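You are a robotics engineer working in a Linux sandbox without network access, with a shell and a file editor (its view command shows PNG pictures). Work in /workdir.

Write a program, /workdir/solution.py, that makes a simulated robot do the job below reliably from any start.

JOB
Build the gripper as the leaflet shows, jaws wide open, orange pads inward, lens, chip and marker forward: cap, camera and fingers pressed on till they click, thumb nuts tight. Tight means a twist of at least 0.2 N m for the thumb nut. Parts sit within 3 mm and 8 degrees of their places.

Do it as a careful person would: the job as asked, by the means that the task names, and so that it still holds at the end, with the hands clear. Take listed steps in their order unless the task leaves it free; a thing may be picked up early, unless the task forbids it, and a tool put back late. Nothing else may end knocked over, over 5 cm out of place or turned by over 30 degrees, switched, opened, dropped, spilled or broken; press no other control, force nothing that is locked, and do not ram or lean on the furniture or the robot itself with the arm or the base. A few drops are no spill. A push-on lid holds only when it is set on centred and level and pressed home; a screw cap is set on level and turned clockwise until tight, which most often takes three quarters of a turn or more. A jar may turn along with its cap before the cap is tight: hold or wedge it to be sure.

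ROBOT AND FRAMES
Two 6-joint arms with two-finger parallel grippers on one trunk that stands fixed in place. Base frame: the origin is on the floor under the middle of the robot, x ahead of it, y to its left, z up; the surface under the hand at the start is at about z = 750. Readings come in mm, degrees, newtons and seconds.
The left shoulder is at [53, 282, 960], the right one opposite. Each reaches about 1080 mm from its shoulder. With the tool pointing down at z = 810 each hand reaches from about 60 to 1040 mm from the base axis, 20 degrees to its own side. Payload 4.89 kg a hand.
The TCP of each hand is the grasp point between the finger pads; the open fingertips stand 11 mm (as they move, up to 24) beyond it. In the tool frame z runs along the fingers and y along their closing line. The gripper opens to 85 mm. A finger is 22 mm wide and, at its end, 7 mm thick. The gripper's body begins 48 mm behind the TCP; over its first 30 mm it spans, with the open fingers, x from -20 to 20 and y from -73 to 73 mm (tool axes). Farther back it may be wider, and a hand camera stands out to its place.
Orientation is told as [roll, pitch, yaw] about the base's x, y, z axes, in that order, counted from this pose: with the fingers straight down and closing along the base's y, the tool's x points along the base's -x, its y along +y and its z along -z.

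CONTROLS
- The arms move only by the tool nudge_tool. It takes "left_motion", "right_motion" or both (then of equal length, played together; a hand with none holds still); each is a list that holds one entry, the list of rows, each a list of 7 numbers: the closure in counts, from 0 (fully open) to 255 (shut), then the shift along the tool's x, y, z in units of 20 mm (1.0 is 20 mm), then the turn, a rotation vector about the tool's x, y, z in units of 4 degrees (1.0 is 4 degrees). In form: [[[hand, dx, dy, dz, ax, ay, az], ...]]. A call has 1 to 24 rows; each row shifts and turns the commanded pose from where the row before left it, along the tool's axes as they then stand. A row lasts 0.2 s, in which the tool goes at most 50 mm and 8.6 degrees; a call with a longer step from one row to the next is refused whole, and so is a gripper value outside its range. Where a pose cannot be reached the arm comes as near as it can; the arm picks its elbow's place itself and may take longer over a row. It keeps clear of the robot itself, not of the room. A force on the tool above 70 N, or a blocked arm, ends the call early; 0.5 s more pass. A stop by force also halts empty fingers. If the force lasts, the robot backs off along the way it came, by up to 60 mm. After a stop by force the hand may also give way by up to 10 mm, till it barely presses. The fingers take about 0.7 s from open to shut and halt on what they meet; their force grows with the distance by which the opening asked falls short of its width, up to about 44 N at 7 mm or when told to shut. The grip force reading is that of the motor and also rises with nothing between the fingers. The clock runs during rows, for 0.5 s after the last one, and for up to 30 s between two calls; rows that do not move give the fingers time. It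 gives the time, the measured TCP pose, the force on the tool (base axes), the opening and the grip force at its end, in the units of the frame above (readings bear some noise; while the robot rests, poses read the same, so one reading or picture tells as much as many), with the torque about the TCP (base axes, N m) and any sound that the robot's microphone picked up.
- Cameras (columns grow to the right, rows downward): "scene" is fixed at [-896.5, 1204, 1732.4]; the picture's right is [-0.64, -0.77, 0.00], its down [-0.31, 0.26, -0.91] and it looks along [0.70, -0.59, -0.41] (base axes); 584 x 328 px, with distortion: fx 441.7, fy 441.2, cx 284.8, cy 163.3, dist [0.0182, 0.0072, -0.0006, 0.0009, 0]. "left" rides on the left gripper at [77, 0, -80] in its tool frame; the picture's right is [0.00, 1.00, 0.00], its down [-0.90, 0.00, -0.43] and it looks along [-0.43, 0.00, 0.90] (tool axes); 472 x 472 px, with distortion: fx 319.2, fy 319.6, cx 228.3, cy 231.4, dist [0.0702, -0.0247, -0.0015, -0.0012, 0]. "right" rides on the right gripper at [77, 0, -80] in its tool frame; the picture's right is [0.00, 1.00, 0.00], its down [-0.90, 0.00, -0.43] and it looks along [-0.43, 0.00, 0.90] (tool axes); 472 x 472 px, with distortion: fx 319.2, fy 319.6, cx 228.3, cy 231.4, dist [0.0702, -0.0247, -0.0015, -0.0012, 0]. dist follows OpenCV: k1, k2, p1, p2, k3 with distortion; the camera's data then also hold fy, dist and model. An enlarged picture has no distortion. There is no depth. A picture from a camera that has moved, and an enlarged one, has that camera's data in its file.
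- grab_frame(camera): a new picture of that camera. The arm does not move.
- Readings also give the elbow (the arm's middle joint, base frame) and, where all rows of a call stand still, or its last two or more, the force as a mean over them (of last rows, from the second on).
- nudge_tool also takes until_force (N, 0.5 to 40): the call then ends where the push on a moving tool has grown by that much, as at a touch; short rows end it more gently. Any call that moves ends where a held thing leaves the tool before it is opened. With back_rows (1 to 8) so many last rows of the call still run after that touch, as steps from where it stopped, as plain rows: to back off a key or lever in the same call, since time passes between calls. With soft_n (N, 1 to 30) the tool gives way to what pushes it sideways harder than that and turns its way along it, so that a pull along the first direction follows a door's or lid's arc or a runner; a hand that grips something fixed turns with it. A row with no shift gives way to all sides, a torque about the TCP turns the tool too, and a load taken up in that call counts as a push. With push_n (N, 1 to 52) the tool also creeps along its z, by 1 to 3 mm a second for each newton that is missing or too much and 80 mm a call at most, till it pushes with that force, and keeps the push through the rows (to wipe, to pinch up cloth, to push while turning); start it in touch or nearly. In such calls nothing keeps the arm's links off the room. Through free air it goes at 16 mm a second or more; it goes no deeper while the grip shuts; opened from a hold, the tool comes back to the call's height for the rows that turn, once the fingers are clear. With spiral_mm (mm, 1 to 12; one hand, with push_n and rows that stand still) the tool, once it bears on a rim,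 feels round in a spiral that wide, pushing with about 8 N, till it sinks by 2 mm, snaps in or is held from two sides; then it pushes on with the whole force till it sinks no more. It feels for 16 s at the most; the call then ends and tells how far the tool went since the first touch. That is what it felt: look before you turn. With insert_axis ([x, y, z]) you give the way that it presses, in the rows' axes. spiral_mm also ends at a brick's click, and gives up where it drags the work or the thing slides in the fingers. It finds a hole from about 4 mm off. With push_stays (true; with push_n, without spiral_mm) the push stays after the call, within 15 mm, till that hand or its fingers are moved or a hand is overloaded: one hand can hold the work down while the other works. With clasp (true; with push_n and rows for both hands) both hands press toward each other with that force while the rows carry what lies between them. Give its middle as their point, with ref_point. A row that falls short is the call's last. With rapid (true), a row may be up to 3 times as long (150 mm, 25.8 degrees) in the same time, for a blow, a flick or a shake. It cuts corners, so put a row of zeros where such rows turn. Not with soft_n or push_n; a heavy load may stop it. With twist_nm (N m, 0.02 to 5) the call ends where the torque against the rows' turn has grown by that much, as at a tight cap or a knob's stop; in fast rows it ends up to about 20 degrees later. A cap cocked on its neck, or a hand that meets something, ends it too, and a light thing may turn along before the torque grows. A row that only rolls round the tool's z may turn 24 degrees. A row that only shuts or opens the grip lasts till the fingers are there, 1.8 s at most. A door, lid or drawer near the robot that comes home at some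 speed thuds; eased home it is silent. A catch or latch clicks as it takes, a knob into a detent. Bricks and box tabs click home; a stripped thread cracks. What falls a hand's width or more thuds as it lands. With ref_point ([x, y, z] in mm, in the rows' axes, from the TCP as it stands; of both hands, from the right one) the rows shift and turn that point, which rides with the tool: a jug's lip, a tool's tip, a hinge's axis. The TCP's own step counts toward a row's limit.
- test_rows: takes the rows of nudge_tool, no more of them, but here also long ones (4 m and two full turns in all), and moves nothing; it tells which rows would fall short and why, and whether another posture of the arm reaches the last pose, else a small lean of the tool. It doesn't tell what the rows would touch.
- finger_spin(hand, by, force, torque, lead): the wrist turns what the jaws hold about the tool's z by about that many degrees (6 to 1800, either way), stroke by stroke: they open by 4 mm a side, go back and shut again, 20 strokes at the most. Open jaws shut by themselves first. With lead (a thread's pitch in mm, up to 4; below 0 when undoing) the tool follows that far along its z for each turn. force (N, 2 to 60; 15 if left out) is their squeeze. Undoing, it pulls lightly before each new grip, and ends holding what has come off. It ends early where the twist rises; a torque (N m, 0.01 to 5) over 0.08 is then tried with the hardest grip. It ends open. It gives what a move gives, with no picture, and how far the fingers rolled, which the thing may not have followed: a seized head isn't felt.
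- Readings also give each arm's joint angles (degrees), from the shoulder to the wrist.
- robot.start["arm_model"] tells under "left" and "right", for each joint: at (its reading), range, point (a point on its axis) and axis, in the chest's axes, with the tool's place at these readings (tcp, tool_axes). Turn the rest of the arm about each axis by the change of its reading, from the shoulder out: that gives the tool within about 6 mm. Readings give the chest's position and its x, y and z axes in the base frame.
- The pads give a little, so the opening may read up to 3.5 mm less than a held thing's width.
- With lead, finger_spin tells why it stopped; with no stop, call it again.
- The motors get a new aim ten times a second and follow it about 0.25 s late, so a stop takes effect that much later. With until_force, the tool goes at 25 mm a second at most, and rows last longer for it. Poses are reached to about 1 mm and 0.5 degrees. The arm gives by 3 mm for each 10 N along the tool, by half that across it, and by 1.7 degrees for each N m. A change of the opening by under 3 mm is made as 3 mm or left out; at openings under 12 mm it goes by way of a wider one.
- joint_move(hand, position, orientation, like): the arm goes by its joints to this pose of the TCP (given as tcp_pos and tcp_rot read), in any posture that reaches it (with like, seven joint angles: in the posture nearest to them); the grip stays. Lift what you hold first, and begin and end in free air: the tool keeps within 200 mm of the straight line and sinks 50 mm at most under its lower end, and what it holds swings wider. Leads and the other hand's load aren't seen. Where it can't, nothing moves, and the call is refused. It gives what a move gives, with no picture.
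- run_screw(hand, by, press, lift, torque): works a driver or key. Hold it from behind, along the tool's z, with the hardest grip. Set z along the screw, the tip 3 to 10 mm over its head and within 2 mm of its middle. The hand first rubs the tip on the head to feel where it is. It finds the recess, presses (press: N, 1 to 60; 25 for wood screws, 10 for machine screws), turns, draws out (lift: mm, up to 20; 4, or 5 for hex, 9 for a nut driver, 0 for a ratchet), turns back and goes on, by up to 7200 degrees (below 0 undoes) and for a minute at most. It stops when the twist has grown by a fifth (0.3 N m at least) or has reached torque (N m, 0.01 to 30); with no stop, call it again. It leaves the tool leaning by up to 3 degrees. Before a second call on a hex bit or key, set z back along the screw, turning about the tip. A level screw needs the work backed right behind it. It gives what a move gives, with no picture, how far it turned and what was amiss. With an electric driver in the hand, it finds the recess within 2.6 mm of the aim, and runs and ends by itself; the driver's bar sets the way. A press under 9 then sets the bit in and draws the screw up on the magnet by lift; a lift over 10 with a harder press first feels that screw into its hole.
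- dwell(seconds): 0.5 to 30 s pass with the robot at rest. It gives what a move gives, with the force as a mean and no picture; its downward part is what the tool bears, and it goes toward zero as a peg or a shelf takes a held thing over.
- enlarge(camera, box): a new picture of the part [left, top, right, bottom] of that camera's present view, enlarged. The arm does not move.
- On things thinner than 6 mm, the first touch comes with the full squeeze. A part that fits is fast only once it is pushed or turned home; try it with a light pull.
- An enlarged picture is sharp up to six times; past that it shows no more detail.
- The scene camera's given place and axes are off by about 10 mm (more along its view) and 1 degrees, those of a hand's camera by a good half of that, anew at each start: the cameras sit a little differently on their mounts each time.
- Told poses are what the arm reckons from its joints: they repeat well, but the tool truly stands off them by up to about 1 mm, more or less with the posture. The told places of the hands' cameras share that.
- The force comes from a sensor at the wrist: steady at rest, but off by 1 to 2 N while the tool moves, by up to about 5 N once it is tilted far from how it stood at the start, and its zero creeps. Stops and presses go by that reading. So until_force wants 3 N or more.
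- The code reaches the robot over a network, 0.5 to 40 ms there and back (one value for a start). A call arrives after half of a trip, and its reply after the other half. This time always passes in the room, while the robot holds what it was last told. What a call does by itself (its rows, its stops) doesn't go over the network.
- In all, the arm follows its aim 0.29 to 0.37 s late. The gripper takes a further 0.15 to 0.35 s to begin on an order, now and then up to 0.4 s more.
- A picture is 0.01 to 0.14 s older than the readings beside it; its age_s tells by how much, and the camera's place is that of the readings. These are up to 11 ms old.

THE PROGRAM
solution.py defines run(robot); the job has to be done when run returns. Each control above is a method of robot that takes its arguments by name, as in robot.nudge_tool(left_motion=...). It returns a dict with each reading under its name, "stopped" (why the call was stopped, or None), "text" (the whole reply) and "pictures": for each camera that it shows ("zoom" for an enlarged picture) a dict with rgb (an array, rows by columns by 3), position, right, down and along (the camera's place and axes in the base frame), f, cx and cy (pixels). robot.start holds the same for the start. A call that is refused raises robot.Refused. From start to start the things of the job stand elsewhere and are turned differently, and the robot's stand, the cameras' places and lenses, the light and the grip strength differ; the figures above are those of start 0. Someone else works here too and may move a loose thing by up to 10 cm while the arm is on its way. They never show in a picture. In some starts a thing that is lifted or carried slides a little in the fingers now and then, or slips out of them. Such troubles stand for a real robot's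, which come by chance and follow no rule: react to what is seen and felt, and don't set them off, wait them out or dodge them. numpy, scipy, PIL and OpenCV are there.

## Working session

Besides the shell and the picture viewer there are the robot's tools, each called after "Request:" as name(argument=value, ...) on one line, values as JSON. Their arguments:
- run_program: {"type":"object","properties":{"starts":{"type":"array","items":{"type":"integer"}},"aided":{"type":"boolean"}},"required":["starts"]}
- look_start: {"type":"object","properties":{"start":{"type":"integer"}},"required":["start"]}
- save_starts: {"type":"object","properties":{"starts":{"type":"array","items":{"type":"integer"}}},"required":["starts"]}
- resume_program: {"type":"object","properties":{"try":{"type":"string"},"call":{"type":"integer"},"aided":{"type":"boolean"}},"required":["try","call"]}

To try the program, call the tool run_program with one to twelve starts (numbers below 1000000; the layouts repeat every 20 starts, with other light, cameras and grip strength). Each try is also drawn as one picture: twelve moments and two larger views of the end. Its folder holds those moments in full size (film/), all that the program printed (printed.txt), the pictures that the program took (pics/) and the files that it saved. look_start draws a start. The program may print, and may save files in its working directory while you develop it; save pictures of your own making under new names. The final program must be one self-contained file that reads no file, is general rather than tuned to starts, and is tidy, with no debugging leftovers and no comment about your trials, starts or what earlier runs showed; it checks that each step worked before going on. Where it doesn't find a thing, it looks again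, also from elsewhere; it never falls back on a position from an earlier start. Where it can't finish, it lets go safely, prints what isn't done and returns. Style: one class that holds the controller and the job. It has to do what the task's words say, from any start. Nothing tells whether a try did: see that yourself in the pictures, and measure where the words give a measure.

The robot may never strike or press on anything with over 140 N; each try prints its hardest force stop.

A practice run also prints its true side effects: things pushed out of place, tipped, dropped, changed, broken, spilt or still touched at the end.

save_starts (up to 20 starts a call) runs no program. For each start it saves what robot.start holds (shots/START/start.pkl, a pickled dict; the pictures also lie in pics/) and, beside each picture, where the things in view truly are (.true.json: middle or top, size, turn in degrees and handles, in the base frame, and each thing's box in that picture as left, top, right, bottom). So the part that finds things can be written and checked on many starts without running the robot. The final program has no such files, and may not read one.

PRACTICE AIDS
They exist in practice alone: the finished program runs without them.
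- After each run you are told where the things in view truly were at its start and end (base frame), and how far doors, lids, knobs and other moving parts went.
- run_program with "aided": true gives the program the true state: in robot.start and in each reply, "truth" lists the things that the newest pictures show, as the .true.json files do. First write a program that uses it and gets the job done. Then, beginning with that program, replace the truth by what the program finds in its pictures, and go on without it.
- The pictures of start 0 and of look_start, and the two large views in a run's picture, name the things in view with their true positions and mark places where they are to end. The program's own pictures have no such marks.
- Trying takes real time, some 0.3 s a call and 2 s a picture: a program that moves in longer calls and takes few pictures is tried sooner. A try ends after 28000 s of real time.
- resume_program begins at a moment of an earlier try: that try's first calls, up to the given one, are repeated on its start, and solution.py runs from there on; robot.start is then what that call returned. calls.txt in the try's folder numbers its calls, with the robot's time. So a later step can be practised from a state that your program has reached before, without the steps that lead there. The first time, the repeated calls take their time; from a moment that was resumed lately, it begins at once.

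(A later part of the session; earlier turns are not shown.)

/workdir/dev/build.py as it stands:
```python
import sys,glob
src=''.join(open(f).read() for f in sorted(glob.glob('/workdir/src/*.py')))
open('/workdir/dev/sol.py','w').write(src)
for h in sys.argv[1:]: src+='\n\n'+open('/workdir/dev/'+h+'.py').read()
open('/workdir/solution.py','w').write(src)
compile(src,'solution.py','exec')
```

```bash
cd /workdir && cat src/e_job.py
```

```text
    def scan(self, variant=0):
        """Pictures of the whole table from above: for each square a wide one and a sharp one."""
        squares = []
        for hand, side, places in (('right', -1, ((500, -450), (740, -450), (740, -225), (500, -225))),
                                   ('left', 1, ((500, 450), (740, 450), (740, 225), (740, 0), (500, 0), (500, 225)))):
            self.take_turn(hand)
            turn = upright((0, 0, 0), side * (90 - 45 * (variant % 3))) @ turned('y', 13)
            for place in np.add(places, 40 * np.sin([1.6 * variant, 2.4 * variant])):
                self.travel(hand, pose(np.r_[place, 1230] - apply(turn, MOUNT[:3, 3])) @ turn)
                squares.append(Record(place=place, wide=self.look(hand), sharp=self.look(hand, (*place, 760), 165)))
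        return squares

    def see_leaflet(self):
        """Pictures of the leaflet from the front, from places that lie side by side."""
        views = []
        for y in 110, 0, -110:
            self.travel('left', upright((520, y, 1150), 0) @ turned('y', -15))
            views.append(self.look('left'))
        return views

    def calibrate(self, hand, rough):
        """Finds how the hand's camera truly sits, from pictures of the body."""
        side, centre = 1 if hand == 'left' else -1, middle_of(rough)
        self.take_turn(hand)
        views = []
        for yaw, tilt in (130, 0), (90, 10), (60, 22), (10, -18), (0, 0), (-50, -15):
            for away, less in product((220, 260, 300), (1, 0.5, 0)):
                turn = upright((0, 0, 0), side * yaw) @ turned('y', tilt * less)
                tool = pose(centre - apply(turn @ MOUNT, away * UP)) @ turn
                if self.free(hand, tool, 35):
                    self.travel(hand, tool)
                    views.append(self.look(hand, centre, 100))
                    break
        found = calibration(views, rough.form, rough.place) if len(views) > 3 else None
        if not found or found.score < 0.45:
            raise RuntimeError('the %s camera could not be calibrated on the body' % hand)
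        return found

    def prepare(self, variant):
        """Finds the body, calibrates both cameras on it, and then finds all else."""
        for hand in HANDS:
            self.move(hand, lifted(self.arms[hand].aim, max(0, 1130 - self.arms[hand].aim[2, 3])))
        squares, front = self.scan(variant), self.see_leaflet()
        views = front + [view for square in squares for view in (square.wide, square.sharp)]
        for hand, arm in self.arms.items():
            arm.white = table_colour([square.sharp for square in squares if square.sharp.hand == hand])
        for view in views:
            view.white = self.arms[view.hand].white
        fits = [fit for square in squares if abs(square.place[1]) < 300
                for fit in find('body', [ground_plan(square.wide, (*square.place, 800), 250)], [square.wide], tries=4)]
        if not fits:
            raise RuntimeError('the body is not in sight')
        body = self.built['body'] = max(fits, key=lambda fit: fit.merit)
        self.fixtures = [board for board in [leaflet_board(front)] if board]
        found = {hand: self.calibrate(hand, body) for hand in HANDS}
        centre = np.r_[np.mean([one.place[:2, 3] for one in found.values()], axis=0), TABLE]
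        body.place = pose(centre, found['left'].place[:3, :3])
        for hand, arm in self.arms.items():
            shift = centre - found[hand].place[:3, 3]
            arm.mount, arm.shift, arm.bias, arm.aim = found[hand].mount, arm.shift + shift, arm.bias - shift, pose(shift) @ arm.aim
            for view in views:
                if view.hand == hand:
                    view.pose = pose(shift) @ view.tool @ arm.mount
        self.fixtures = [board for board in [leaflet_board(front)] if board]
        self.find_mats(squares)
        self.take_stock(squares)

    def find_mats(self, squares):
        views = [view for square in squares for view in (square.wide, square.sharp)]
        plans = [ground_plan(square.wide, (*square.place, TABLE + 8), 330) for square in squares if 150 < abs(square.place[1]) < 300]
        for fit in find('mat', plans, views, tries=8):
            if fit.merit > 0.35 and all(overlap(fit, mat) < 0.05 for mat in self.named('mat')):
                self.fixtures.append(fit)
        if len(self.named('mat')) < 2:
            raise RuntimeError('the mats are not in sight')

    def named(self, name):
        return [thing for thing in self.fixtures + self.loose if thing.name == name]

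    def take_stock(self, squares):
        """Finds the parts that are not yet built in, and the stand. Weak finds are kept as leads."""
        views = [view for square in squares for view in (square.wide, square.sharp)]
        plans = [ground_plan(square.sharp, (*square.place, TABLE + 15), 175) for square in squares]
        mats = self.named('mat')
        wanted = Counter(todo.name for todo in STEPS if todo.label not in self.built)
        wanted['stand'] = 1 - len(self.named('stand'))
        fits = []
        for name in sorted(+wanted, key=lambda name: -kind(name).form.radius):
            taken = [fit for fit in fits if fit.merit > 0.4] + [thing for thing in self.things() if thing.name in ('body', 'leaflet')]
            fits += find(name, plans, views, mats, tries=4 + 4 * wanted[name], taken=taken, wanted=wanted[name])
        self.loose, self.leads = [], []
        for fit in fits:
            beyond = min(np.abs(apply(inverse(mat.place), middle_of(fit))[:2]).max() for mat in mats) - 150
            fit.merit /= 1 + (max(0, beyond) / 150) ** 2
        for fit in sorted(fits, key=lambda fit: -fit.merit * fit.form.radius ** 0.3):
            others = [thing for thing in self.things() if thing.name not in ('mat', 'stand', 'rails')]
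            same = [other for other in self.leads + self.false_leads + self.named('stand') if other.name == fit.name]
            if fit.merit < 0.06 or any(overlap(fit, other) > 0.4 for other in others + same):
                continue
            if wanted[fit.name] > 0 and fit.merit > 0.2:
                wanted[fit.name] -= 1
                (self.fixtures if fit.name == 'stand' else self.loose).append(fit)
            else:
                self.leads.append(fit)
        for card in self.named('tile') + self.named('card'):
            rails = Record(name='rails', form=rails_shape(), place=card.place)
            if angle(card.place[:3, 2], UP) < 10 and all(overlap(rails, other) < 0.1 for other in self.named('rails')):
                self.fixtures.append(rails)

    def close_views(self, hand, point, radius):
        """Three near pictures of a point: one from above and two from the sides."""
        arm, rays = self.arms[hand], np.array([(-0.12, 0, 1), (-0.5, 0.42, 1), (-0.5, -0.42, 1)])
        roll = self.posture(hand, arm.aim)[0]
        turns_near = sorted((upright(point, yaw) for yaw in range(0, 360, 20)),
                            key=lambda turn: abs(self.posture(hand, turn)[0] - 0.7 * roll))
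        for height, turn in product((190, 240, 300), turns_near):
            tools = [turn @ pose(-height * ray - arm.mount[:3, 3]) for ray in rays]
            if all(self.free(hand, tool, 20) for tool in tools):
                views = []
                for tool in tools:
                    self.travel(hand, tool)
                    views.append(self.look(hand, point, radius))
                return views
        raise RuntimeError('there is no room to look from near')

    def inspect(self, hand, part):
        """Looks at a loose part from near and puts its place right; False if it is not there."""
        point, mats = middle_of(part), self.named('mat')
        radius = max(50, part.form.radius + 25)
        views = self.close_views(hand, point, radius)
        hiders = [other for other in self.things(part) if other.name != 'mat' and (other.name == 'rails' or overlap(part, other) < 0.4)]
        floor = mats if overlap(part, self.built['body']) < 0.5 else None
        fits = find(part.name, [ground_plan(views[0], point, radius + 20)], views, mats, 25, 10, hiders)
        fits = [appraised(views, part.name, fit.place, (1.2, 0.8, 0.4, 0.25, 0.2), hiders, floor, trust=(4, 10)) for fit in fits[:3] + [part]]
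        best = max(fits, key=lambda fit: fit.merit)
        others = [appraised(views, part.name, best.place @ slip, (2, 1.2, 0.8, 0.4, 0.25, 0.2), hiders, floor, trust=(4, 10)) for slip in LOOK_ALIKES.get(part.name, [])]
        best = max([best] + others, key=lambda fit: fit.merit)
        self.note('inspect', part.name, [round(f.merit, 2) for f in fits], [round(f.merit, 2) for f in others], best.place[:3, 3], angle(best.place[:3, 2], UP), 'floor', height_over_floor(apply(best.place, best.form.edges.point), mats), views=views, items=[best])
        if best.merit > 0.32:
            part.place, part.merit = best.place, best.merit
        return best.merit > 0.32

    def locate(self, name):
        """A loose part of a kind, seen from near, and the hand on its side."""
        for variant in range(4):
            parts = sorted(self.named(name), key=lambda part: (not hasattr(part, 'handled'), angle(part.place[:3, 2], UP) // 30, -part.merit))
            for part in parts + [lead for lead in self.leads if lead.name == name][:5]:
                hand = 'left' if middle_of(part)[1] > self.built['body'].place[1, 3] / 2 else 'right'
                self.take_turn(hand)
                self.set_jaws(hand, 85)
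                there = self.inspect(hand, part)
                self.loose, self.leads = ([other for other in group if other is not part] for group in (self.loose, self.leads))
                if there:
                    self.loose.append(part)
                    return part, hand
                if part.merit < 0.35:
                    self.false_leads.append(part)
            self.take_stock(self.scan(variant))
        raise LookupError('no %s is in sight' % name)

    # -------------------------------------------------------------- planning

    def easiest(self, hand, tools, width, things):
        """Of the poses for a grasp, the one that suits the arm and leaves the hand most room, or None."""
        best = None
        efforts = [(tilt_of(tool) / 40) ** 2 + (self.posture(hand, tool)[0] / 150) ** 2 for tool in tools]
        for effort, tool in sorted(zip(efforts, tools), key=lambda pair: pair[0]):
            if best and effort >= best.cost or tilt_of(tool) > 62:
                continue
            if self.reaches(hand, tool) and self.reaches(hand, drawn_back(tool, 45)) and room_for(tool, width, things) > 2.9 - 1.9:
                for opening in width + 11, width + 6:
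                    room = min(room_for(drawn_back(tool, back), opening, things) for back in (0, 20))
                    cost = effort + (opening < width + 11) + 0.8 * max(0, 4 - room) ** 2
                    if room > 1 and height_over_floor(apply(tool, hand_points(round(width))[0]), self.named('mat')) > 0.9 and (not best or cost < best.cost):
                        best = Record(tool=tool, opening=opening, cost=cost)
        return best

    def lying(self, part):
        """A part's place as it is to be gripped: level if it nearly is, and a round part with its y level."""
        place, middle = part.place, middle_of(part)
        for way in np.vstack([place[:3, :3].T, -place[:3, :3].T]):
            if angle(way, UP) < 3:
                place = pose(middle) @ aligning(way, UP) @ pose(-middle) @ place
        if kind(part.name).round and 1 < angle(place[:3, 2], UP) < 179:
            level = unit(np.cross(UP, place[:3, 2]))
            place = pose(place[:3, 3], np.c_[np.cross(level, place[:3, 2]), level, place[:3, 2]])
        return place

    def transfer(self, hand, part, goals, lean):
        """The best grasp that serves where a part lies and at one of the goals, leaning there by no more than so much."""
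        things, symmetries, best = self.things(part), kind(part.name).symmetries, None
        places = [self.lying(part) @ same for same in symmetries]
        for grasp in grasps(part.name):
            if best and grasp.cost >= best.cost:
                break
            picks = [tool for tool in (place @ grasp.tool for place in places) if tilt_of(tool) < 62 and abs(tool[2, 1]) < 0.75]
            puts = [tool for tool in (goal @ grasp.tool for goal in goals) if tilt_of(tool) < lean]
            if picks and puts and fits_hand(part.name, grasp):
                pick = self.easiest(hand, picks, grasp.width, things)
                put = pick and self.easiest(hand, puts, grasp.width, things)
                if put and (not best or grasp.cost + pick.cost + put.cost < best.cost):
                    best = Record(grasp=grasp, pick=pick, put=put, cost=grasp.cost + pick.cost + put.cost)
        return best

    def seat(self, todo):
        carrier = self.built.get(todo.carrier) or self.named(todo.carrier)[0]
        return carrier.place @ todo.seat

    def seats(self, todo):
        """The poses that a part may have in its seat as it is let go."""
        seat = lifted(self.seat(todo), todo.early)
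        return [seat @ same for same in (turns(4) if todo is PARKING else kind(todo.name).symmetries)]

    def resting_places(self, hand, part, up, mat):
        """Poses on free spots of a mat in which a part has one of its ways up."""
        mats, shoulder = self.named('mat'), self.arms[hand].base
        others = np.vstack([apply(thing.place, thing.form.edges.point[::5]) for thing in self.things(part) if thing.name != 'mat'])
        reach = 95 - 0.6 * part.form.radius
        spots = apply(mat.place, [(x, y, 8) for x, y in product(np.linspace(-reach, reach, 7), repeat=2)])
        room = cKDTree(others[:, :2]).query(spots[:, :2])[0] - part.form.radius
        appeal = np.minimum(room, 60) - 0.05 * np.linalg.norm(spots - middle_of(part), axis=1) - 0.05 * np.abs(spots[:, 0] - 600)
        places = []
        for best in np.argsort(-appeal):
            if len(places) < 24 and room[best] > 12 and all(np.linalg.norm(spots[best, :2] - place[:2, 3]) > 70 for place in places):
                lying = aligning(up, UP) @ pose(-part.form.middle)
                towards = np.degrees(np.arctan2(*(shoulder - spots[best])[1::-1]) - np.arctan2(*lying[1::-1, 2]))
                yaws = range(0, 360, 45) if up[2] > 0.9 else (towards - 30, towards, towards + 30)
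                places += [lifted(rested(part.form, pose(spots[best]) @ turned('z', yaw) @ lying, mats), 2) for yaw in yaws]
        return places

    def plan(self, hand, part, todo):
        """The next move for a part: to its seat if one grasp serves, else to where it can be gripped anew."""
        plan = self.transfer(hand, part, self.seats(todo), 5)
        if plan:
            plan.todo = todo
            return plan
        if part.name == 'camera' and self.named('stand'):
            plan = self.transfer(hand, part, self.seats(PARKING), 55)
            if plan:
                plan.todo = PARKING
                return plan
        now_up = self.lying(part)[2, :3]
        side = np.array(max(SIDES, key=lambda way: now_up @ way), float)
        mats = sorted(self.named('mat'), key=lambda mat: np.linalg.norm(middle_of(mat) - middle_of(part)))
        for up, mat in product(([] if part.name == 'camera' else [UP]) + [side], mats):
            plan = self.transfer(hand, part, self.resting_places(hand, part, up, mat), 62)
            if plan:
                plan.todo = None
                return plan
        raise RuntimeError('no grasp of the %s is free' % part.name)

    # -------------------------------------------------------------- handling

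    def pick(self, hand, part, plan):
        """Grips a part as planned, after a last look at it, and lifts it."""
        arm, grasp, was = self.arms[hand], plan.grasp, part.place
        self.travel(hand, drawn_back(plan.pick.tool, 45))
        view = self.look(hand, middle_of(part), max(35, part.form.radius + 10))
        hiders = [other for other in self.things(part) if other.name != 'mat']
        fit = appraised([view], part.name, was, (1.2, 0.6, 0.3, 0.2), hiders, trust=(1.5, 1.5, 0.1, 0.5, 0.5, 1.5))
        self.note('pregrasp', round(fit.merit, 2), change(was, fit.place, part.form.middle), views=[view], items=[fit])
        if fit.merit < 0.2:
            raise RuntimeError('the %s has been moved' % part.name)
        tool = pose(middle_of(fit) - middle_of(part)) @ plan.pick.tool
        self.set_jaws(hand, plan.pick.opening)
        self.move(hand, drawn_back(tool, 25), rest=0)
        if not self.move(hand, tool, pace=5, until_force=6):
            off = gap(self.tool(hand), tool)[0]
            self.note('  descent stopped', off)
            if off > 2.5:
                self.move(hand, drawn_back(tool, 45))
                raise RuntimeError('the fingers met something on their way to the %s' % part.name)
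        self.set_jaws(hand, grasp.width - 8)
        self.note('  grip', self.width(hand), grasp.width, self.reply[hand + '_finger_force'], self.reply[hand + '_ft_force'])
        if not -4 < self.width(hand) - grasp.width < 2.5:
            self.set_jaws(hand, plan.pick.opening)
            self.move(hand, drawn_back(tool, 45))
            raise RuntimeError('the fingers missed the %s' % part.name)
        self.loose = [other for other in self.loose if other is not part]
        arm.load = Record(name=part.name, form=part.form, place=inverse(grasp.tool), width=self.width(hand),
                          origin=Record(tool=tool, opening=plan.pick.opening))
        self.carry(hand, lifted(arm.aim, 35), pace=15)

    def carry(self, hand, *goals, **options):
        """A move with a part in the hand that has to arrive."""
        if not self.move(hand, *goals, **options):
            raise RuntimeError('the %s was stopped or lost on its way' % self.arms[hand].load.name)

    def see_load(self, hand, view):
        """Puts right where the part sits in the hand, from a picture."""
        load = self.arms[hand].load
        fit = appraised([view], load.name, view.tool @ load.place, (2, 1.2, 0.6, 0.3, 0.2), self.things(), play=0.01,
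                        trust=(2, 0.4, 0.6, 0.8, 4, 0.8), frame=view.tool, limit=600)
        self.note('  load', round(fit.merit, 2), change(load.place, inverse(view.tool) @ fit.place, load.form.middle), views=[view], items=[fit])
        if fit.merit < 0.15:
            raise RuntimeError('the %s is not where it was gripped' % load.name)
        load.place = inverse(view.tool) @ fit.place
        return fit

    def let_go(self, hand, opening):
        """Opens the fingers a little and draws them back; the part that they held, where it was left."""
        arm = self.arms[hand]
        part = Record(name=arm.load.name, form=arm.load.form, place=self.tool(hand) @ arm.load.place, merit=1, handled=True)
        self.set_jaws(hand, opening)
        arm.load = None
        self.move(hand, drawn_back(arm.aim, 15), drawn_back(arm.aim, 50), pace=15)
        return part

    def put_down(self, hand, put):
        arm = self.arms[hand]
        goal = put.tool @ arm.load.place
        self.travel(hand, lifted(put.tool, 30))
        self.see_load(hand, self.look(hand, apply(self.tool(hand) @ arm.load.place, arm.load.form.middle), arm.load.form.radius + 15))
        tool = nearest(arm.load.name, goal, put.tool @ arm.load.place) @ inverse(arm.load.place)
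        self.move(hand, lifted(tool, 18), pace=10, rest=0)
        self.move(hand, lifted(tool, 4), pace=5, until_force=5, rest=0) and self.move(hand, lifted(tool, -6), pace=2, until_force=3, rest=0)
        self.note('  put', change(tool, self.tool(hand)), self.reply['stopped'], self.reply[hand + '_ft_force'])
        self.loose.append(self.let_go(hand, put.opening))

    def see_carrier(self, views, todo, hiders):
        """Puts right the places of the body and of the part that carries a seat, from pictures."""
        first = self.built['body'] if todo is not PARKING else self.named('stand')[0]
        others = [thing for thing in self.things(first) if thing.name != 'mat'] + hiders
        fit = refine(views, first.form, first.place, (1.5, 0.8, 0.4, 0.2), others, trust=(2, 2, 0.5, 0.15, 0.15, 0.5), play=0.05, limit=2500)
        self.note('  base', round(fit.score, 2), change(first.place, fit.place, (0, 0, 50)), views=views, items=[Record(form=first.form, place=fit.place)])
        if fit.score < 0.3:
            raise RuntimeError('the %s is not where it was' % first.name)
        moved = fit.place @ inverse(first.place)
        for thing in [first] if todo is PARKING else self.built.values():
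            thing.place = moved @ thing.place
        carrier = self.built.get(todo.carrier, first)
        if carrier is not first:
            others = [thing for thing in self.things(carrier) if thing.name != 'mat'] + hiders
            fit = refine(views, carrier.form, carrier.place, (1.5, 1, 0.6, 0.3, 0.2), others, trust=(1.5, 1.5, 0.1, 0.3, 0.3, 1.5), play=0.05, limit=1200)
            self.note('  carrier', round(fit.score, 2), change(carrier.place, fit.place), views=views, items=[Record(form=carrier.form, place=fit.place)])
            carrier.place = fit.place

    def line_up(self, hand, todo, height):
        """Brings the held part to a height straight over its seat; the tool's pose with the part in the seat."""
        load = self.arms[hand].load
        for _ in range(3):
            held = Record(name=load.name, form=load.form, place=self.tool(hand) @ load.place)
            view = self.look(hand, (middle_of(held) + self.seat(todo)[:3, 3]) / 2, max(55, load.form.radius + 20))
            self.see_carrier([view], todo, [held])
            held = self.see_load(hand, view)
            seats = [nearest(load.name, seat, held.place) for seat in self.seats(todo)]
            home = lifted(min(seats, key=lambda seat: gap(seat, held.place)[1]), -todo.early) @ inverse(load.place)
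            self.note('  correct', change(view.tool, lifted(home, height)))
            self.carry(hand, lifted(home, height), pace=5, until_force=8)
            if max(gap(view.tool, lifted(home, height))) < 2.5:
                break
        return home

    def push(self, hand, force, rows, **options):
        """Presses straight down for some rows."""
        self.play(hand, [self.arms[hand].aim] * rows, push_n=force, **options)

    def lower_in(self, hand, todo, put):
        """Sets the held part into its seat, as far as it goes lightly; the tool's pose with the part fully home."""
        arm = self.arms[hand]
        hover = todo.entry + 6
        start = lifted(put.tool, hover - todo.early)
        self.travel(hand, next((lifted(start, up) for up in range(10, 90, 10) if self.free(hand, lifted(start, up), 10)), lifted(start, 90)))
        self.carry(hand, start, pace=6, until_force=6)
        for attempt in range(4):
            home = self.line_up(hand, todo, hover)
            self.move(hand, lifted(home, todo.early or -2), pace=3, until_force=6, rest=0)
            self.note('  down', round(self.tool(hand)[2, 3] - home[2, 3], 2), bool(self.reply['stopped']), self.reply[hand + '_ft_force'])
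            if self.holds(hand) and self.tool(hand)[2, 3] - home[2, 3] > todo.short + 1.5:
                self.push(hand, 10, 3, spiral_mm=2.5, insert_axis=(-UP @ arm.aim[:3, :3]).tolist())
                self.note('  spiral', change(home, self.tool(hand)), self.reply['stopped'], self.reply.get('heard'), self.reply[hand + '_ft_force'])
            if not self.holds(hand):
                raise RuntimeError('the %s slipped out of the fingers' % todo.label)
            if self.tool(hand)[2, 3] - home[2, 3] < todo.short + 2:
                return home
            self.carry(hand, lifted(home, hover), pace=6)
        raise RuntimeError('the %s does not go in' % todo.label)

    def press_home(self, hand):
        """Presses the held part down, harder and harder, until it clicks."""
        self.set_jaws(hand, 0)
        for force in 15, 22, 30, 38, 45:
            if not self.clicked:
                self.push(hand, force, 5)
                self.note('  press', force, self.tool(hand)[2, 3], self.reply['stopped'], self.reply[hand + '_ft_force'], self.reply.get('heard'))
        self.push(hand, 2, 6)
        self.note('  eased', self.tool(hand)[2, 3], self.reply[hand + '_ft_force'])

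    def screw_down(self, hand, home):
        """Turns the held nut down its stud, stroke by stroke, until it stands the twist that counts as tight."""
        arm, width, running = self.arms[hand], self.arms[hand].load.width, True
        for stroke in range(20):
            room = 155 - self.posture(hand, arm.aim)[0]
            if room < 100 or not running:
                self.set_jaws(hand, width + 8)
                self.roll(hand, room - 310)
                self.set_jaws(hand, width - 8 if running else 0)
                room = 310
            before, was = self.reply[hand + '_moment'][2], self.posture(hand, arm.aim)[0]
            if running:
                running = self.roll(hand, room, push_n=4, twist_nm=0.12) and self.tool(hand)[2, 3] > home[2, 3] - 1.5
                self.note('  run', self.posture(hand, arm.aim)[0] - was, change(home, self.tool(hand))[:3], self.reply['stopped'], before, self.reply[hand + '_moment'], self.reply[hand + '_ft_force'], self.width(hand))
            else:
                tight = not self.roll(hand, 95, 4, twist_nm=0.28)
                self.note('  tighten', self.posture(hand, arm.aim)[0] - was, change(home, self.tool(hand))[:3], self.reply['stopped'], before, self.reply[hand + '_moment'], self.reply[hand + '_ft_force'], self.reply[hand + '_finger_force'], self.reply.get('heard'))
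                if tight:
                    return
                running = abs(self.reply[hand + '_moment'][2] - before) < 0.06
        raise RuntimeError('the nut does not get tight')

    def insert(self, hand, todo, put):
        self.clicked = False
        home = self.lower_in(hand, todo, put)
        if todo.click:
            self.press_home(hand)
        if todo.name == 'nut':
            self.screw_down(hand, home)
        return self.let_go(hand, put.opening)

    def holds(self, hand):
        load = self.arms[hand].load
        return load is not None and self.width(hand) > load.width - min(4, load.width / 2)

    def recover(self):
        """Frees the hands after a trouble: what one still holds goes back to where it was taken."""
        for hand, arm in self.arms.items():
            if arm.load:
                self.play(hand, [arm.aim] * 5)
                self.move(hand, lifted(arm.aim, 30), pace=10)
                self.note('  recover', self.width(hand), arm.load.width)
                if self.holds(hand):
                    self.put_down(hand, arm.load.origin)
                else:
                    self.note('DROPPED', arm.load.name, arm.aim[:3, 3])
                    arm.load = None
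                    self.set_jaws(hand, 85)
                    self.take_stock(self.scan())

    def install(self, todo):
        for attempt in range(8):
            try:
                part, hand = self.locate(todo.name)
                plan = self.plan(hand, part, todo)
                self.note('plan', hand, plan.todo and plan.todo.label, 'cost', plan.grasp.cost, plan.pick.cost, plan.put.cost, 'tilt', tilt_of(plan.pick.tool), tilt_of(plan.put.tool), 'w', plan.grasp.width, plan.pick.opening)
                self.pick(hand, part, plan)
                if not plan.todo:
                    self.put_down(hand, plan.put)
                    continue
                part = self.insert(hand, plan.todo, plan.put)
                if plan.todo is PARKING:
                    self.loose.append(part)
                    continue
                part.place = nearest(part.name, self.seat(todo), part.place)
                self.built[todo.label] = part
                self.check(hand, todo)
                return
            except RuntimeError as trouble:
                self.note('TROUBLE', trouble)
                self.recover()
        raise LookupError('the %s could not be put in' % todo.label)

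    def check(self, hand, todo):
        part = self.built[todo.label]
        views = self.close_views(hand, middle_of(part), max(55, part.form.radius + 20))
        self.see_carrier(views, todo, [])
        fit = appraised(views, part.name, part.place, (2, 1.2, 0.6, 0.3, 0.2), [t for t in self.things(part) if t.name != 'mat'], trust=(3, 4), play=0.1, limit=1000)
        seat = nearest(part.name, self.seat(todo), fit.place)
        body = self.built['body'].place
        self.note('CHECK', todo.label, round(fit.merit, 2), change(inverse(body) @ seat, inverse(body) @ fit.place, part.form.middle), views=views, items=[fit])
        part.place = seat
```

```bash
cd /workdir && cat src/d_robot.py dev/h_steps.py dev/rec.py
```

```text
# ------------------------------------------------------------------ the robot

HANDS = 'left', 'right'
DOWN = np.diag([-1.0, 1.0, -1.0])


def fingertips(width):
    """How far the fingertips stand beyond the TCP at an opening."""
    return np.sqrt(57.5 ** 2 - (width / 2 - 5.7) ** 2) - 33


def upright(position, yaw):
    """A tool pose with the fingers straight down; at yaw 0 the camera is on the robot's side."""
    return pose(position) @ turned('z', yaw) @ pose(turn=DOWN)


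def tilt_of(tool):
    return angle(tool[:3, 2], -UP)


def drawn_back(tool, distance):
    return tool @ pose(-distance * UP)


def jaws(tool, width):
    """The robot's two fingers, as things."""
    return [Record(form=jaw_shape(), place=tool @ half @ pose((0, width / 2, fingertips(width)))) for half in HALVES]


@lru_cache(None)
def hand_points(width):
    """Points over the hand at an opening, in the tool frame, and the room that each should be left."""
    jaw, palm = jaw_shape(), palm_shape()
    skin = np.vstack([jaw.edges.point[::2], jaw.faces.point[::2]])
    skin = skin[(skin[:, 2] > -15) | (np.arange(len(skin)) % 4 == 0)]
    points = np.vstack([apply(finger.place, np.vstack([skin, jaw.corners])) for finger in jaws(np.eye(4), width)]
                       + [palm.edges.point[::2], palm.faces.point[::2]])
    return points, np.clip(-0.06 * points[:, 2], 0, 15)


def clearance(points, margins, things):
    """The least room between points and things. The table and the mats may come 2 mm nearer."""
    least = (points[:, 2] - margins).min() - TABLE + 2
    for thing in things:
        offsets = points - middle_of(thing)
        near = np.einsum('ij,ij->i', offsets, offsets) < (thing.form.radius + 25) ** 2
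        if near.any():
            room = distance(thing.form, apply(inverse(thing.place), points[near])) - margins[near]
            least = min(least, room.min() + 2 * (thing.name == 'mat'))
    return least


def room_for(tool, width, things):
    points, margins = hand_points(round(width))
    return clearance(apply(tool, points), margins, things)


@lru_cache(None)
def grasps(name):
    """Ways to hold a kind of part, the best first, each with the tool's pose in the part's frame."""
    out = []
    for rank, (point, line, width) in enumerate(HOLDS[name]):
        pointing = np.array([1.0, 0, 0]) if line[2] else -UP
        frame = pose(point, np.c_[np.cross(line, pointing), line, pointing])
        for lean, depth, half in product(np.arange(-180, 180, 7.5), (8, 6, 4, 2, 0, -1.5), HALVES):
            tool = frame @ turned('y', lean) @ half @ pose(UP * (depth - fingertips(width)))
            out.append(Record(tool=tool, width=width, cost=0.5 * rank + 0.04 * (8 - depth) ** 2))
    return sorted(out, key=lambda grasp: grasp.cost)


def fits_hand(name, grasp):
    """Whether nothing of a part but the faces that are gripped is in the hand's way."""
    return distance(kind(name).form, apply(grasp.tool, hand_points(np.ceil(grasp.width) + 2)[0])).min() > 0.6


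class Assembler:
    def __init__(self, robot):
        self.robot, self.reply, self.clicked = robot, robot.start, False
        self.fixtures, self.loose, self.leads, self.false_leads, self.built = [], [], [], [], {}
        self.arms = {hand: self.arm_from(robot.start, hand) for hand in HANDS}
        for hand, arm in self.arms.items():
            arm.lens = robot.start['pictures'][hand]
            arm.aim = picture(arm.lens).tool
            arm.bias = np.array(robot.start[hand + '_tcp_pos']) - arm.aim[:3, 3]

    # -------------------------------------------------------------- moving

    @staticmethod
    def arm_from(start, hand):
        """An arm's measures, and what is known of the pose that it has been told to hold."""
        model = start['arm_model'][hand]
        points = np.array(model['point']) @ np.array(start['chest axes']) + start['chest position']
        across = np.array(model['axis'][1])
        flat = points - np.outer(points @ across, across)
        return Record(base=np.r_[points[0, :2], points[1, 2]], offset=(points[6] - points[0]) @ across,
                      span=np.linalg.norm(flat[3] - flat[1]) + np.linalg.norm(flat[4] - flat[3]),
                      doubt=np.diag([0.3] * 3 + [0.003] * 3) ** 2, mount=MOUNT, shift=np.zeros(3), white=None, grip=0, load=None)

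    def wrist(self, hand, position, pointing):
        """The way that the tool's x has in the middle of the last joint's range, and the reach to spare."""
        arm = self.arms[hand]
        centre = position - 242 * pointing - arm.base
        bearing = np.arctan2(centre[1], centre[0]) - np.arcsin(np.clip(arm.offset / np.hypot(*centre[:2]), -1, 1))
        across = np.array([-np.sin(bearing), np.cos(bearing), 0])
        axis = unit(np.cross(pointing, across))
        return -axis, arm.span - np.linalg.norm(centre - arm.offset * across - 100 * axis)

    def posture(self, hand, tool):
        """The last joint's angle at a tool pose, and the reach to spare."""
        middle, spare = self.wrist(hand, tool[:3, 3], tool[:3, 2])
        return np.degrees(np.arctan2(-middle @ tool[:3, 1], middle @ tool[:3, 0])), spare

    def reaches(self, hand, tool):
        roll, spare = self.posture(hand, tool)
        return abs(roll) < 168 and spare > 12

    def between(self, hand, start, end, share):
        """A pose on the straight way between two, with the last joint kept within its range."""
        position = start[:3, 3] + share * (end[:3, 3] - start[:3, 3])
        pointing = unit(start[:3, 2] + share * (end[:3, 2] - start[:3, 2]))
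        if gap(start, end)[1] < 8:
            return nudged(start, share * change(start, end))
        roll = (1 - share) * self.posture(hand, start)[0] + share * self.posture(hand, end)[0]
        middle = self.wrist(hand, position, pointing)[0]
        return pose(position, np.c_[middle, np.cross(pointing, middle), pointing]) @ turned('z', roll)

    def way(self, hand, goals, pace):
        """The poses, row by row, that lead through the goals at a pace in mm a row."""
        poses = [self.arms[hand].aim]
        for goal in goals:
            start = poses[-1]
            probes = [self.between(hand, start, goal, share) for share in np.linspace(0, 1, 9)]
            length, turn = 8 * np.max([gap(a, b) for a, b in zip(probes, probes[1:])], axis=0)
            count = int(np.ceil(max(length / pace, turn / 8, 1e-3)))
            poses += [self.between(hand, start, goal, k / count) for k in range(1, count + 1)]
        return poses[1:]

    def move(self, hand, *goals, pace=45, rest=1, **options):
        """Goes through the goals in straight lines; False if the move was stopped."""
        poses = self.way(hand, goals, pace)
        poses += poses[-1:] * rest
        return all(self.play(hand, poses[k:k + 24], **options) for k in range(0, len(poses), 24))

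    def play(self, hand, poses, **options):
        """One call of rows. Rows move the commanded pose, so that pose is tracked from them and the readings."""
        arm = self.arms[hand]
        steps = [inverse(a) @ b for a, b in zip([arm.aim] + poses, poses)]
        rows = [[arm.grip, *(step[:3, 3] / 20).tolist(), *(np.degrees(rotvec(step)) / 4).tolist()] for step in steps]
        self.reply = self.robot.nudge_tool(**{hand + '_motion': [rows]}, **options)
        self.clicked |= 'snap' in str(self.reply.get('heard'))
        carry = np.eye(6)
        carry[:3, 3:] = np.cross(np.eye(3), poses[-1][:3, 3] - arm.aim[:3, 3]).T
        arm.aim, arm.doubt = poses[-1], carry @ arm.doubt @ carry.T + np.diag([0.03] * 3 + [1e-4] * 3) ** 2
        off, turn = gap(arm.aim, self.tool(hand))
        arrived = not self.reply['stopped'] and off < 4 and turn < 2
        self.track(hand, anew=not arrived or 'push_n' in options)
        return arrived

    def tool(self, hand):
        turn = Rotation.from_euler('xyz', self.reply[hand + '_tcp_rot'], degrees=True).as_matrix()
        return pose(self.reply[hand + '_tcp_pos'] - self.arms[hand].bias, turn @ DOWN)

    def track(self, hand, anew):
        arm, noise = self.arms[hand], np.diag([0.45] * 3 + [0.003] * 3) ** 2
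        if anew:
            arm.aim, arm.doubt = self.tool(hand), 4 * noise
        else:
            gain = arm.doubt @ np.linalg.inv(arm.doubt + noise)
            arm.aim, arm.doubt = nudged(arm.aim, gain @ change(arm.aim, self.tool(hand))), arm.doubt - gain @ arm.doubt

    def width(self, hand):
        return self.reply[hand + '_gripper_width']

    def roll(self, hand, degrees, pace=23.9, **options):
        """Turns the tool about its own z, at a pace in degrees a row; False if it was stopped."""
        count = int(np.ceil(abs(degrees) / pace))
        start = self.arms[hand].aim
        self.play(hand, [start @ turned('z', degrees * (k + 1) / count) for k in range(count)], **options)
        return not self.reply['stopped']

    def set_jaws(self, hand, width):
        arm = self.arms[hand]
        arm.grip = int(np.clip(round(3 * (85.1 - width)), 0, 255))
        self.play(hand, [arm.aim])

    def things(self, but=None):
        """All that stands in the room, but one thing."""
        return [thing for thing in self.fixtures + self.loose + list(self.built.values()) if thing is not but]

    def free(self, hand, tool, room):
        """Whether the hand, with what it holds, can be at a pose with so much room around it."""
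        things, load = self.things(), self.arms[hand].load
        return (self.reaches(hand, tool) and room_for(tool, self.width(hand), things) > room
                and (not load or clearance(apply(tool @ load.place, load.form.edges.point[::2]),
                                           np.zeros(len(load.form.edges.point[::2])), things) > room))

    def travel(self, hand, goal):
        """Takes the hand to a pose in free air, over and round what is in the way."""
        start = self.arms[hand].aim
        for rise, back in sorted(product((0, 25, 60, 110, 180, 260), (0, 70, 150)), key=sum):
            top = max(start[2, 3], goal[2, 3]) + rise
            over = [pose((-back, 0, top - end[2, 3])) @ end for end in (start, goal)]
            goals = [end for end, was in zip(over, (start, goal)) if gap(end, was)[0] > 1] + [goal]
            way = [tool for tool in self.way(hand, goals, 20) if min(gap(tool, start)[0], gap(tool, goal)[0]) > 15]
            if all(self.free(hand, tool, 10) for tool in way):
                if not self.move(hand, *goals):
                    raise RuntimeError('the hand was stopped on its way')
                return
        raise RuntimeError('there is no free way for the hand')

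    def park(self, hand):
        side = 1 if hand == 'left' else -1
        goal = upright((500, 520 * side, 1130), 90 * side)
        if gap(self.arms[hand].aim, goal)[0] > 5:
            self.travel(hand, goal)

    def take_turn(self, hand):
        """Makes room for one hand."""
        self.park(HANDS[1 - HANDS.index(hand)])

    # -------------------------------------------------------------- looking

    def look(self, hand, point=None, radius=None):
        """A picture from where the hand is: all of it, or enlarged round a point."""
        arm = self.arms[hand]
        if point is None:
            data = self.robot.grab_frame(camera=hand)['pictures'][hand]
        else:
            whole = arm.lens
            local = apply(inverse(self.tool(hand) @ arm.mount), point)
            size = whole['rgb'].shape[0]
            half = np.clip(whole['f'] * radius * np.linalg.norm(local) / local[2] ** 2, size / 12, size / 2)
            middle = np.clip([whole['cx'], whole['cy']] + whole['f'] * local[:2] / local[2], half, size - half)
            data = self.robot.enlarge(camera=hand, box=np.r_[middle - half, middle + half].tolist())['pictures']['zoom']
        view = picture(data, arm.mount, arm.shift, arm.white)
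        view.hand, view.hiders = hand, jaws(view.tool, self.width(hand))
        arm.bias += 0.2 * (self.tool(hand)[:3, 3] - view.tool[:3, 3])
        return view

ONLY=()
def run(robot):
    R=Rec(robot); A=Assembler(R)
    try:
        A.prepare(0)
        for t in A.things(): log('  ',t.name,fmt(getattr(t,'merit',0.)),middle_of(t).round(),fmt(angle(t.place[:3,2],UP)),t.form.corners.max(0).round() if t.name=='leaflet' else '')
        for todo in STEPS:
            if ONLY and todo.name not in ONLY: continue
            log('=====',todo.label,R.n,R.clock,'cpu %.0f'%time.process_time())
            try: A.install(todo)
            except (LookupError,RuntimeError): log(traceback.format_exc()[-500:]); break
    except Exception:
        log(traceback.format_exc()[-900:])
    print('done',R.clock)
import pickle, time, traceback, os
class Rec:
    """records all replies for offline replay"""
    def __init__(s,robot):
        s._r=robot; s.start=robot.start; s.Refused=robot.Refused; s.f=open('calls.pkl','wb'); s.n=0; s.tag=None; s.truth=robot.start.get('truth'); s._put('start',{},robot.start); s.clock=0
    def _put(s,name,kw,r):
        r=dict(r); pics={}
        for k,p in (r.get('pictures') or {}).items():
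            p=dict(p); p['rgb']=cv2.imencode('.png',p['rgb'])[1]; pics[k]=p
        r['pictures']=pics; pickle.dump((name,kw,r,s.tag),s.f); s.f.flush()
    def __getattr__(s,name):
        def f(**kw):
            r=getattr(s._r,name)(**kw); s.n+=1; s._put(name,kw,r); s.clock=r.get('clock',s.clock)
            if r.get('truth') is not None: s.truth=r['truth']
            if r.get('stopped') and 'until_force' not in kw: log('   STOP',name,r['stopped'])
            return r
        return f
LOG=open('log.txt','w'); NOTES=open('notes.pkl','wb')
np.set_printoptions(precision=2,suppress=True,linewidth=200)
def log(*a): print(*a,file=LOG,flush=True)
def fmt(x):
    if isinstance(x,np.ndarray) and x.shape==(6,): return str(x*[1,1,1,57.3,57.3,57.3]).replace('  ',' ')
    if isinstance(x,(float,np.floating)): return '%.2f'%x
    if isinstance(x,list): return '['+' '.join(map(fmt,x))+']'
    return str(x).replace('\n',' | ')
NN=[0]
def note(self,*a,views=None,items=None):
    tag=''
    if views:
        NN[0]+=1; tag='#%d'%NN[0]
        pickle.dump((NN[0],fmt(a[0]),[dict(n=v.n,pose=v.pose,tool=v.tool,white=v.white,jaws=[j.place for j in v.hiders]) for v in views],
             [(next((n for n in list(HOLDS)+['body','stand','mat'] if kind(n).form is i.form),None),i.place) for i in items],
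             [(t.name,t.place) for t in self.things() if t.name in HOLDS or t.name in('body','stand','mat')]),NOTES); NOTES.flush()
    log('%d/%.0f'%(self.robot.n,self.robot.clock),*map(fmt,a),tag)
Assembler.note=note
_look=Assembler.look
def look(self,*a,**k):
    v=_look(self,*a,**k); v.n=self.robot.n; return v
Assembler.look=look
FORMS={}
def forms():
    if not FORMS:
        FORMS.update({n:kind(n).form for n in list(HOLDS)+['body','stand','mat']}); FORMS['rails']=rails_shape()
    return FORMS
class PK(pickle.Pickler):
    def persistent_id(s,o):
        if isinstance(o,Record): return next((n for n,f in forms().items() if f is o),None)
class UPK(pickle.Unpickler):
    def persistent_load(s,n): return forms()[n]
def snapshot(A):
    d={k:v for k,v in A.__dict__.items() if k not in('robot',)}; d['reply']={k:v for k,v in A.reply.items() if k!='pictures'}
    d['arms']={h:Record(**{**a.__dict__,'lens':{**a.lens,'rgb':np.zeros((472,0,0))}}) for h,a in A.arms.items()}
    with open('state_%d.pkl'%A.robot.n,'wb') as f: PK(f).dump(d)
_locate=Assembler.locate
def locate(self,*a,**k):
    snapshot(self); log('@%d'%self.robot.n); return _locate(self,*a,**k)
Assembler.locate=locate
```

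```bash
cd /workdir && cat src/b_parts.py
```

```text
# ------------------------------------------------------------------ the parts
# Each stands on its own origin with z up, as it does in the finished gripper.
# The body's x runs along the racks and its front, with the card holders, faces -y.

HALVES = np.eye(4), turned('z', 180)


def body_shape():
    solids = [rod(68, 0, 14, 'steel'), box(-85, 85, -52, 52, 14, 22, 'grey', 0.4),
              box(-10.6, 10.6, 52, 73.6, 24, 46, 'black', 0.4)]
    for half, side in product(HALVES, (1, -1)):
        solids += [box(21.7, 45, 13.2 * side, 21.7 * side, 22, 46, 'grey', 0.4, half),
                   box(26.3, 85, 29.4 * side, 52 * side, 46, 59, 'grey', 0.4, half),
                   peg(2.5, 59, 66, 'steel', half @ pose((45, 37 * side, 0)))]
    for half in HALVES:
        solids += [box(-85, 85, 21.7, 52, 22, 46, 'grey', 0.4, half), box(45, 85, -21.7, 21.7, 22, 46, 'grey', 0.4, half),
                   box(76, 85, -29.4, 29.4, 46, 59, 'grey', 0.4, half), box(50, 76, -12.4, -9.7, 46, 50, 'grey', 0.4, half),
                   peg(3, 46, 78, 'steel', half @ pose((0, 37, 0)))]
    for holder in pose((-45, 0, 0)), pose((45, 0, 0)):
        solids.append(box(-24.8, 24.8, -60.9, -52, 14, 20, 'black', 0.4, holder))
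        for side in 1, -1:
            solids += [box(20.75 * side, 24.8 * side, -60.9, -52, 20, 46, 'black', 0.4, holder),
                       box(16.8 * side, 20.75 * side, -60.9, -57.8, 20, 46, 'black', 0.4, holder)]
    return shape(solids, [box(-6.45, 6.45, 56.55, 69.45, 30, 46)], 1.5)


def motor_shape():
    outline = [(i * a, j * b) for i, j in product((1, -1), repeat=2) for a, b in ((21, 17.6), (17.6, 21))]
    return shape([prism(outline, 0, 5, 'steel', 0.3), prism(outline, 5, 19, 'black'), prism(outline, 19, 24, 'steel', 0.3),
                  box(-4, 4, -4, 4, 24, 36.5, 'steel', 0.3), peg(3, 36.5, 45, 'steel')])


def roller_shape():
    return shape([rod(7.9, 0, 12.4, 'steel', 0.3)], [rod(3.3, 0, 12.4)], 0.7)


def pinion_shape():
    tooth = [(10, -1.57), (14.6, -1.57), (17.3, -0.5), (17.3, 0.5), (14.6, 1.57), (10, 1.57)]
    teeth = [prism(tooth, 0, 12, 'gold', 0, turned('z', 30 * k)) for k in range(12)]
    return shape([rod(11.6, 0, 12, 'gold')] + teeth, [box(-4.6, 4.6, -4.6, 4.6, 0, 12)])


def rack_shape():
    tooth = [(-2.7, 18.4), (2.7, 18.4), (0.67, 12.8), (-0.67, 12.8)]
    teeth = [prism(tooth, 0, 12, 'beige', 0, pose((7.854 * k - 74.77, 0, 0))) for k in range(8)]
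    return shape([box(-77, 12, 18.4, 28.3, 0, 12, 'beige', 0.4), box(-12, 12, -9, 18.4, 0, 12, 'beige', 0.4),
                  box(-6, 6, -6, 6, 12, 32, 'beige', 1.0)] + teeth)


def cover_shape():
    holes = [rod(radius, 0, 9.8, at=pose((x, 0, 0))) for radius, x in ((3.3, -45), (3.9, 0), (3.3, 45))]
    return shape([box(-60, 60, -14, 14, 0, 9.8, 'black', 0.3)], holes)


def cap_shape():
    return shape([rod(10.5, 0, 7, 'red', 0.3), rod(10.5, 7, 14, 'red', 1.5)], [rod(3.25, 0, 8)], 0.7)


def nut_shape():
    return shape([rod(13.3, 5, 15, 'gold'), rod(8, 0, 5, 'gold')], [rod(3.2, 0, 15)], 0.7)


def camera_shape():
    lens = rod(8, 10, 16, 'black', 0.3, pose((0, 0, 75), turned('x', 90)[:3, :3]))
    return shape([box(-6, 6, -6, 6, 0, 62, 'black', 0.4), box(-17, 17, -10, 10, 62, 88, 'white', 2.5), lens])


def plate(colour):
    outline = [(-17.5, 0), (17.5, 0), (20, 2.5), (20, 54), (-20, 54), (-20, 2.5)]
    return prism(outline, -2, 2, colour, 0.3, turned('x', 90))


def tile_shape():
    return shape([plate('yellow'), box(-16, 16, -2.1, -2, 19, 51, 'white'), box(-12.5, 12.5, -2.2, -2.1, 22.5, 47.5, 'print')])


def card_shape():
    return shape([plate('green'), box(-8, 8, -4.5, -2, 25, 41, 'black'), box(-12, 2, -5, -2, 13, 19, 'steel')])


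def finger_shape():
    outline = [(-11, 21.4), (11, 21.4), (11, 26.8), (1, 52), (-17, 52), (-17, 44)]
    return shape([box(-11, 11, -11, 11, 0, 21.4, 'blue', 0.8), prism(outline, -11, 11, 'blue', 0.8, turned('x', 90)),
                  box(-12, -4, -7, 7, 52, 72, 'blue', 1.0)], [box(-6.5, 6.5, -6.5, 6.5, 0, 21)])


def tip_shape():
    return shape([box(-8.4, 8.4, -11.4, 11.4, 0, 21, 'black', 0.6), box(-8.4, 8.4, -11.3, 11.3, 21, 31.8, 'black', 2),
                  box(-11.7, -8.4, -10.5, 10.5, 1, 32, 'orange', 0.3), box(-8.4, -4, -10.5, 10.5, 31.8, 32, 'orange')],
                 [box(-4.5, 4.5, -7.5, 7.5, 0, 20)], 0.7)


def stand_shape():
    return shape([box(-10.6, 10.6, -10.6, 10.6, 0, 14, 'black', 0.4)], [box(-6.6, 6.6, -6.6, 6.6, 0, 14)])


@lru_cache(None)
def rails_shape():
    """The rails on the mat between which a card stands."""
    return shape([box(-15, 15, 2.6 * side, 7.5 * side, 0, 11, 'black') for side in (1, -1)], spacing=2)


def mat_shape():
    return shape([box(-120, 120, -120, 120, 0, 8, 'mat')], spacing=4)


@lru_cache(None)
def jaw_shape():
    """One finger of the robot, from the middle of its pad's end; the pad faces -y."""
    knuckle = [(0, -37.5), (14, -36), (31, -45), (31, -64), (0, -64)]
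    return shape([box(-11, 11, 0, 7, -37.5, 0, 'pad', 0.5), box(-7.5, 7.5, 7, 13.5, -37.5, -5, 'black'),
                  solid([(x, y, z) for x in (-15, 15) for y, z in knuckle], 'black')])


@lru_cache(None)
def palm_shape():
    """The rest of the hand, with its camera and the wrist, in the tool frame."""
    links = [solid(apply(half, [(x, y, z) for x in (-15, 15) for y, z in ((28, -22), (28, -48), (66, -48))])) for half in HALVES]
    return shape(links + [box(-20, 20, -73, 73, -90, -48), box(-64, 0, -22, 22, -130, -76), rod(42, -330, -78),
                          box(0, 100, -22, 22, -125, -66)], spacing=6)


def turns(count, flips=False):
    """The poses that leave a part looking the same: turns about z, and maybe the same upside down."""
    return [turned('z', 360 * k / count) @ turned('x', flip) for k in range(count) for flip in ((0, 180) if flips else (0,))]


def leaning(*angles):
    return [(np.sin(a), 0, np.cos(a)) for a in np.radians(angles)]


SIDES = [(1, 0, 0), (-1, 0, 0), (0, 1, 0), (0, -1, 0)]


def across(*bearings):
    return [(np.cos(a), np.sin(a), 0) for a in np.radians(bearings)]


@lru_cache(None)
def kind(name):
    """A kind of thing: its shape, its symmetries, and which of its ways may point up when it lies about."""
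    build, symmetries, rests = {
        'body': (body_shape, turns(1), leaning(0)),
        'mat': (mat_shape, turns(4), leaning(0)),
        'stand': (stand_shape, turns(4), leaning(0)),
        'motor': (motor_shape, turns(4), leaning(0, 90, 145)),
        'roller': (roller_shape, turns(24, True), leaning(0, 40, 90)),
        'pinion': (pinion_shape, turns(4, True), leaning(0, 30)),
        'rack': (rack_shape, turns(1), leaning(0) + [(0, -1, 0), (0.3, 0.3, -1), (0, 1, 0)]),
        'cover': (cover_shape, turns(2, True), leaning(0) + [(0, 1, 0)]),
        'cap': (cap_shape, turns(24), leaning(0, 25, 45, 90, 140, 180)),
        'nut': (nut_shape, turns(24), leaning(0, 25, 45, 90, 140, 180)),
        'camera': (camera_shape, turns(1), SIDES[:2] + [(0, 1, 0.15), (0, -1, 0.06)] + leaning(0)),
        'tile': (tile_shape, turns(1), leaning(0) + SIDES[2:]),
        'card': (card_shape, turns(1), leaning(0) + SIDES[2:]),
        'finger': (finger_shape, turns(1), SIDES[2:] + [(1, 0, 0.2), (-1, 0, 0.3)] + leaning(0)),
        'tip': (tip_shape, turns(1), leaning(0, 180, 45, -45) + SIDES + [(0, 1, 1), (0, -1, 1)]),
    }[name]
    form = build()
    centre = pose(UP * form.middle[2])
    return Record(form=form, symmetries=[centre @ turn @ inverse(centre) for turn in symmetries], rests=unit(rests),
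                  usual=4 if name in ('camera', 'finger') else 1, round=len(symmetries) >= 24, fixed=name in ('body', 'mat'))


def flipped(axis, degrees, height):
    return pose(UP * height) @ turned(axis, degrees) @ pose(-UP * height)


# Other poses of a part that a picture may be taken for.
LOOK_ALIKES = {
    'rack': [pose((7.854, 0, 0)), pose((-7.854, 0, 0))], 'cap': [flipped('x', 180, 7)], 'nut': [flipped('x', 180, 7.5), flipped('x', 180, 10)],
    'tile': [turned('z', 180)], 'card': [turned('z', 180)], 'camera': [turned('z', 90 * k) for k in (1, 2, 3)], 'tip': [flipped('x', 180, 16)]}

# Where a part can be held, the best way first: the point between the pads, their closing line and the width.
HOLDS = {
    'motor': [((0, 0, 16), (0, 1, 0), 42)],
    'roller': [((0, 0, 6.2), (0, 1, 0), 15.8), ((0, 0, 6.2), UP, 12.4)],
    'pinion': [((0, 0, 6), line, 33.7) for line in across(15, 45, 75)],
    'rack': [((0, 0, 22), (0, 1, 0), 12), ((0, 0, 22), (1, 0, 0), 12), ((0, 4, 6), (1, 0, 0), 24), ((0, 9.65, 6), (0, 1, 0), 37.3)],
    'cover': [((x, 0, 4.9), (0, 1, 0), 28) for x in (0, 20)] + [((20, 0, 4.9), UP, 9.8)],
    'cap': [((0, 0, 7), (0, 1, 0), 21), ((0, 0, 7), UP, 14)],
    'nut': [((0, 0, 10), (0, 1, 0), 26.6), ((0, 0, 7.5), UP, 15)],
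    'camera': [((0, 0, 76), (1, 0, 0), 34), ((0, -3, 76), (0, 1, 0), 26), ((0, 0, 45), (1, 0, 0), 12), ((0, 0, 45), (0, 1, 0), 12)],
    'tile': [((0, 0, 50), (0, 1, 0), 4), ((0, 0, 44), (1, 0, 0), 40)],
    'card': [((0, 0, 50), (0, 1, 0), 4), ((0, 0, 44), (1, 0, 0), 40)],
    'finger': [((-5, 0, 42), (0, 1, 0), 22), ((-8, 0, 62), (1, 0, 0), 8), ((0, 0, 13), (1, 0, 0), 22)],
    'tip': [((0, 0, 18), (0, 1, 0), 22.8), ((-1.65, 0, 18), (1, 0, 0), 20.1)]}


def step(label, name, carrier, position, entry, yaw=0, click=False, early=0, short=0):
    """A part's seat on what carries it.

    entry is how deep it goes in, early how far above the seat it is let go,
    and short how far above the seat a light push may leave it.
    """
    return Record(label=label, name=name, carrier=carrier, seat=pose(position) @ turned('z', yaw),
                  entry=entry, click=click, early=early, short=max(short, early, 2 * click))


STEPS = [
    step('motor', 'motor', 'body', (0, 0, 22), 24),
    step('front roller', 'roller', 'body', (0, -37, 46), 32),
    step('rear roller', 'roller', 'body', (0, 37, 46), 32),
    step('pinion', 'pinion', 'motor', (0, 0, 24), 21),
    step('front rack', 'rack', 'body', (-62.83, 0, 46), 13, yaw=180),
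    step('rear rack', 'rack', 'body', (62.83, 0, 46), 13),
    step('front cover', 'cover', 'body', (0, -37, 59), 19),
    step('rear cover', 'cover', 'body', (0, 37, 59), 19),
    step('cap', 'cap', 'motor', (0, 0, 36.5), 8.5, click=True),
    step('front nut', 'nut', 'body', (0, -37, 68.8), 9.2, short=5.5),
    step('rear nut', 'nut', 'body', (0, 37, 68.8), 9.2, short=5.5),
    step('marker tile', 'tile', 'body', (-45, -54.9, 20), 26, early=5),
    step('driver card', 'card', 'body', (45, -54.9, 20), 26, early=5),
    step('camera', 'camera', 'body', (0, 63, 30), 16, click=True),
    step('left finger', 'finger', 'front rack', (0, 0, 12), 20, click=True),
    step('right finger', 'finger', 'rear rack', (0, 0, 12), 20, click=True),
    step('left fingertip', 'tip', 'left finger', (-8, 0, 52), 20),
    step('right fingertip', 'tip', 'right finger', (-8, 0, 52), 20)]

# The camera cannot stand by itself, so it is set upright in its stand on the mat.
PARKING = step('camera in its stand', 'camera', 'stand', (0, 0, 0), 14)
```

```bash
cd /workdir && python3 dev/build.py rec h_steps && python3 -c "import ast;ast.parse(open('solution.py').read())"
```

```text
(no output)
```

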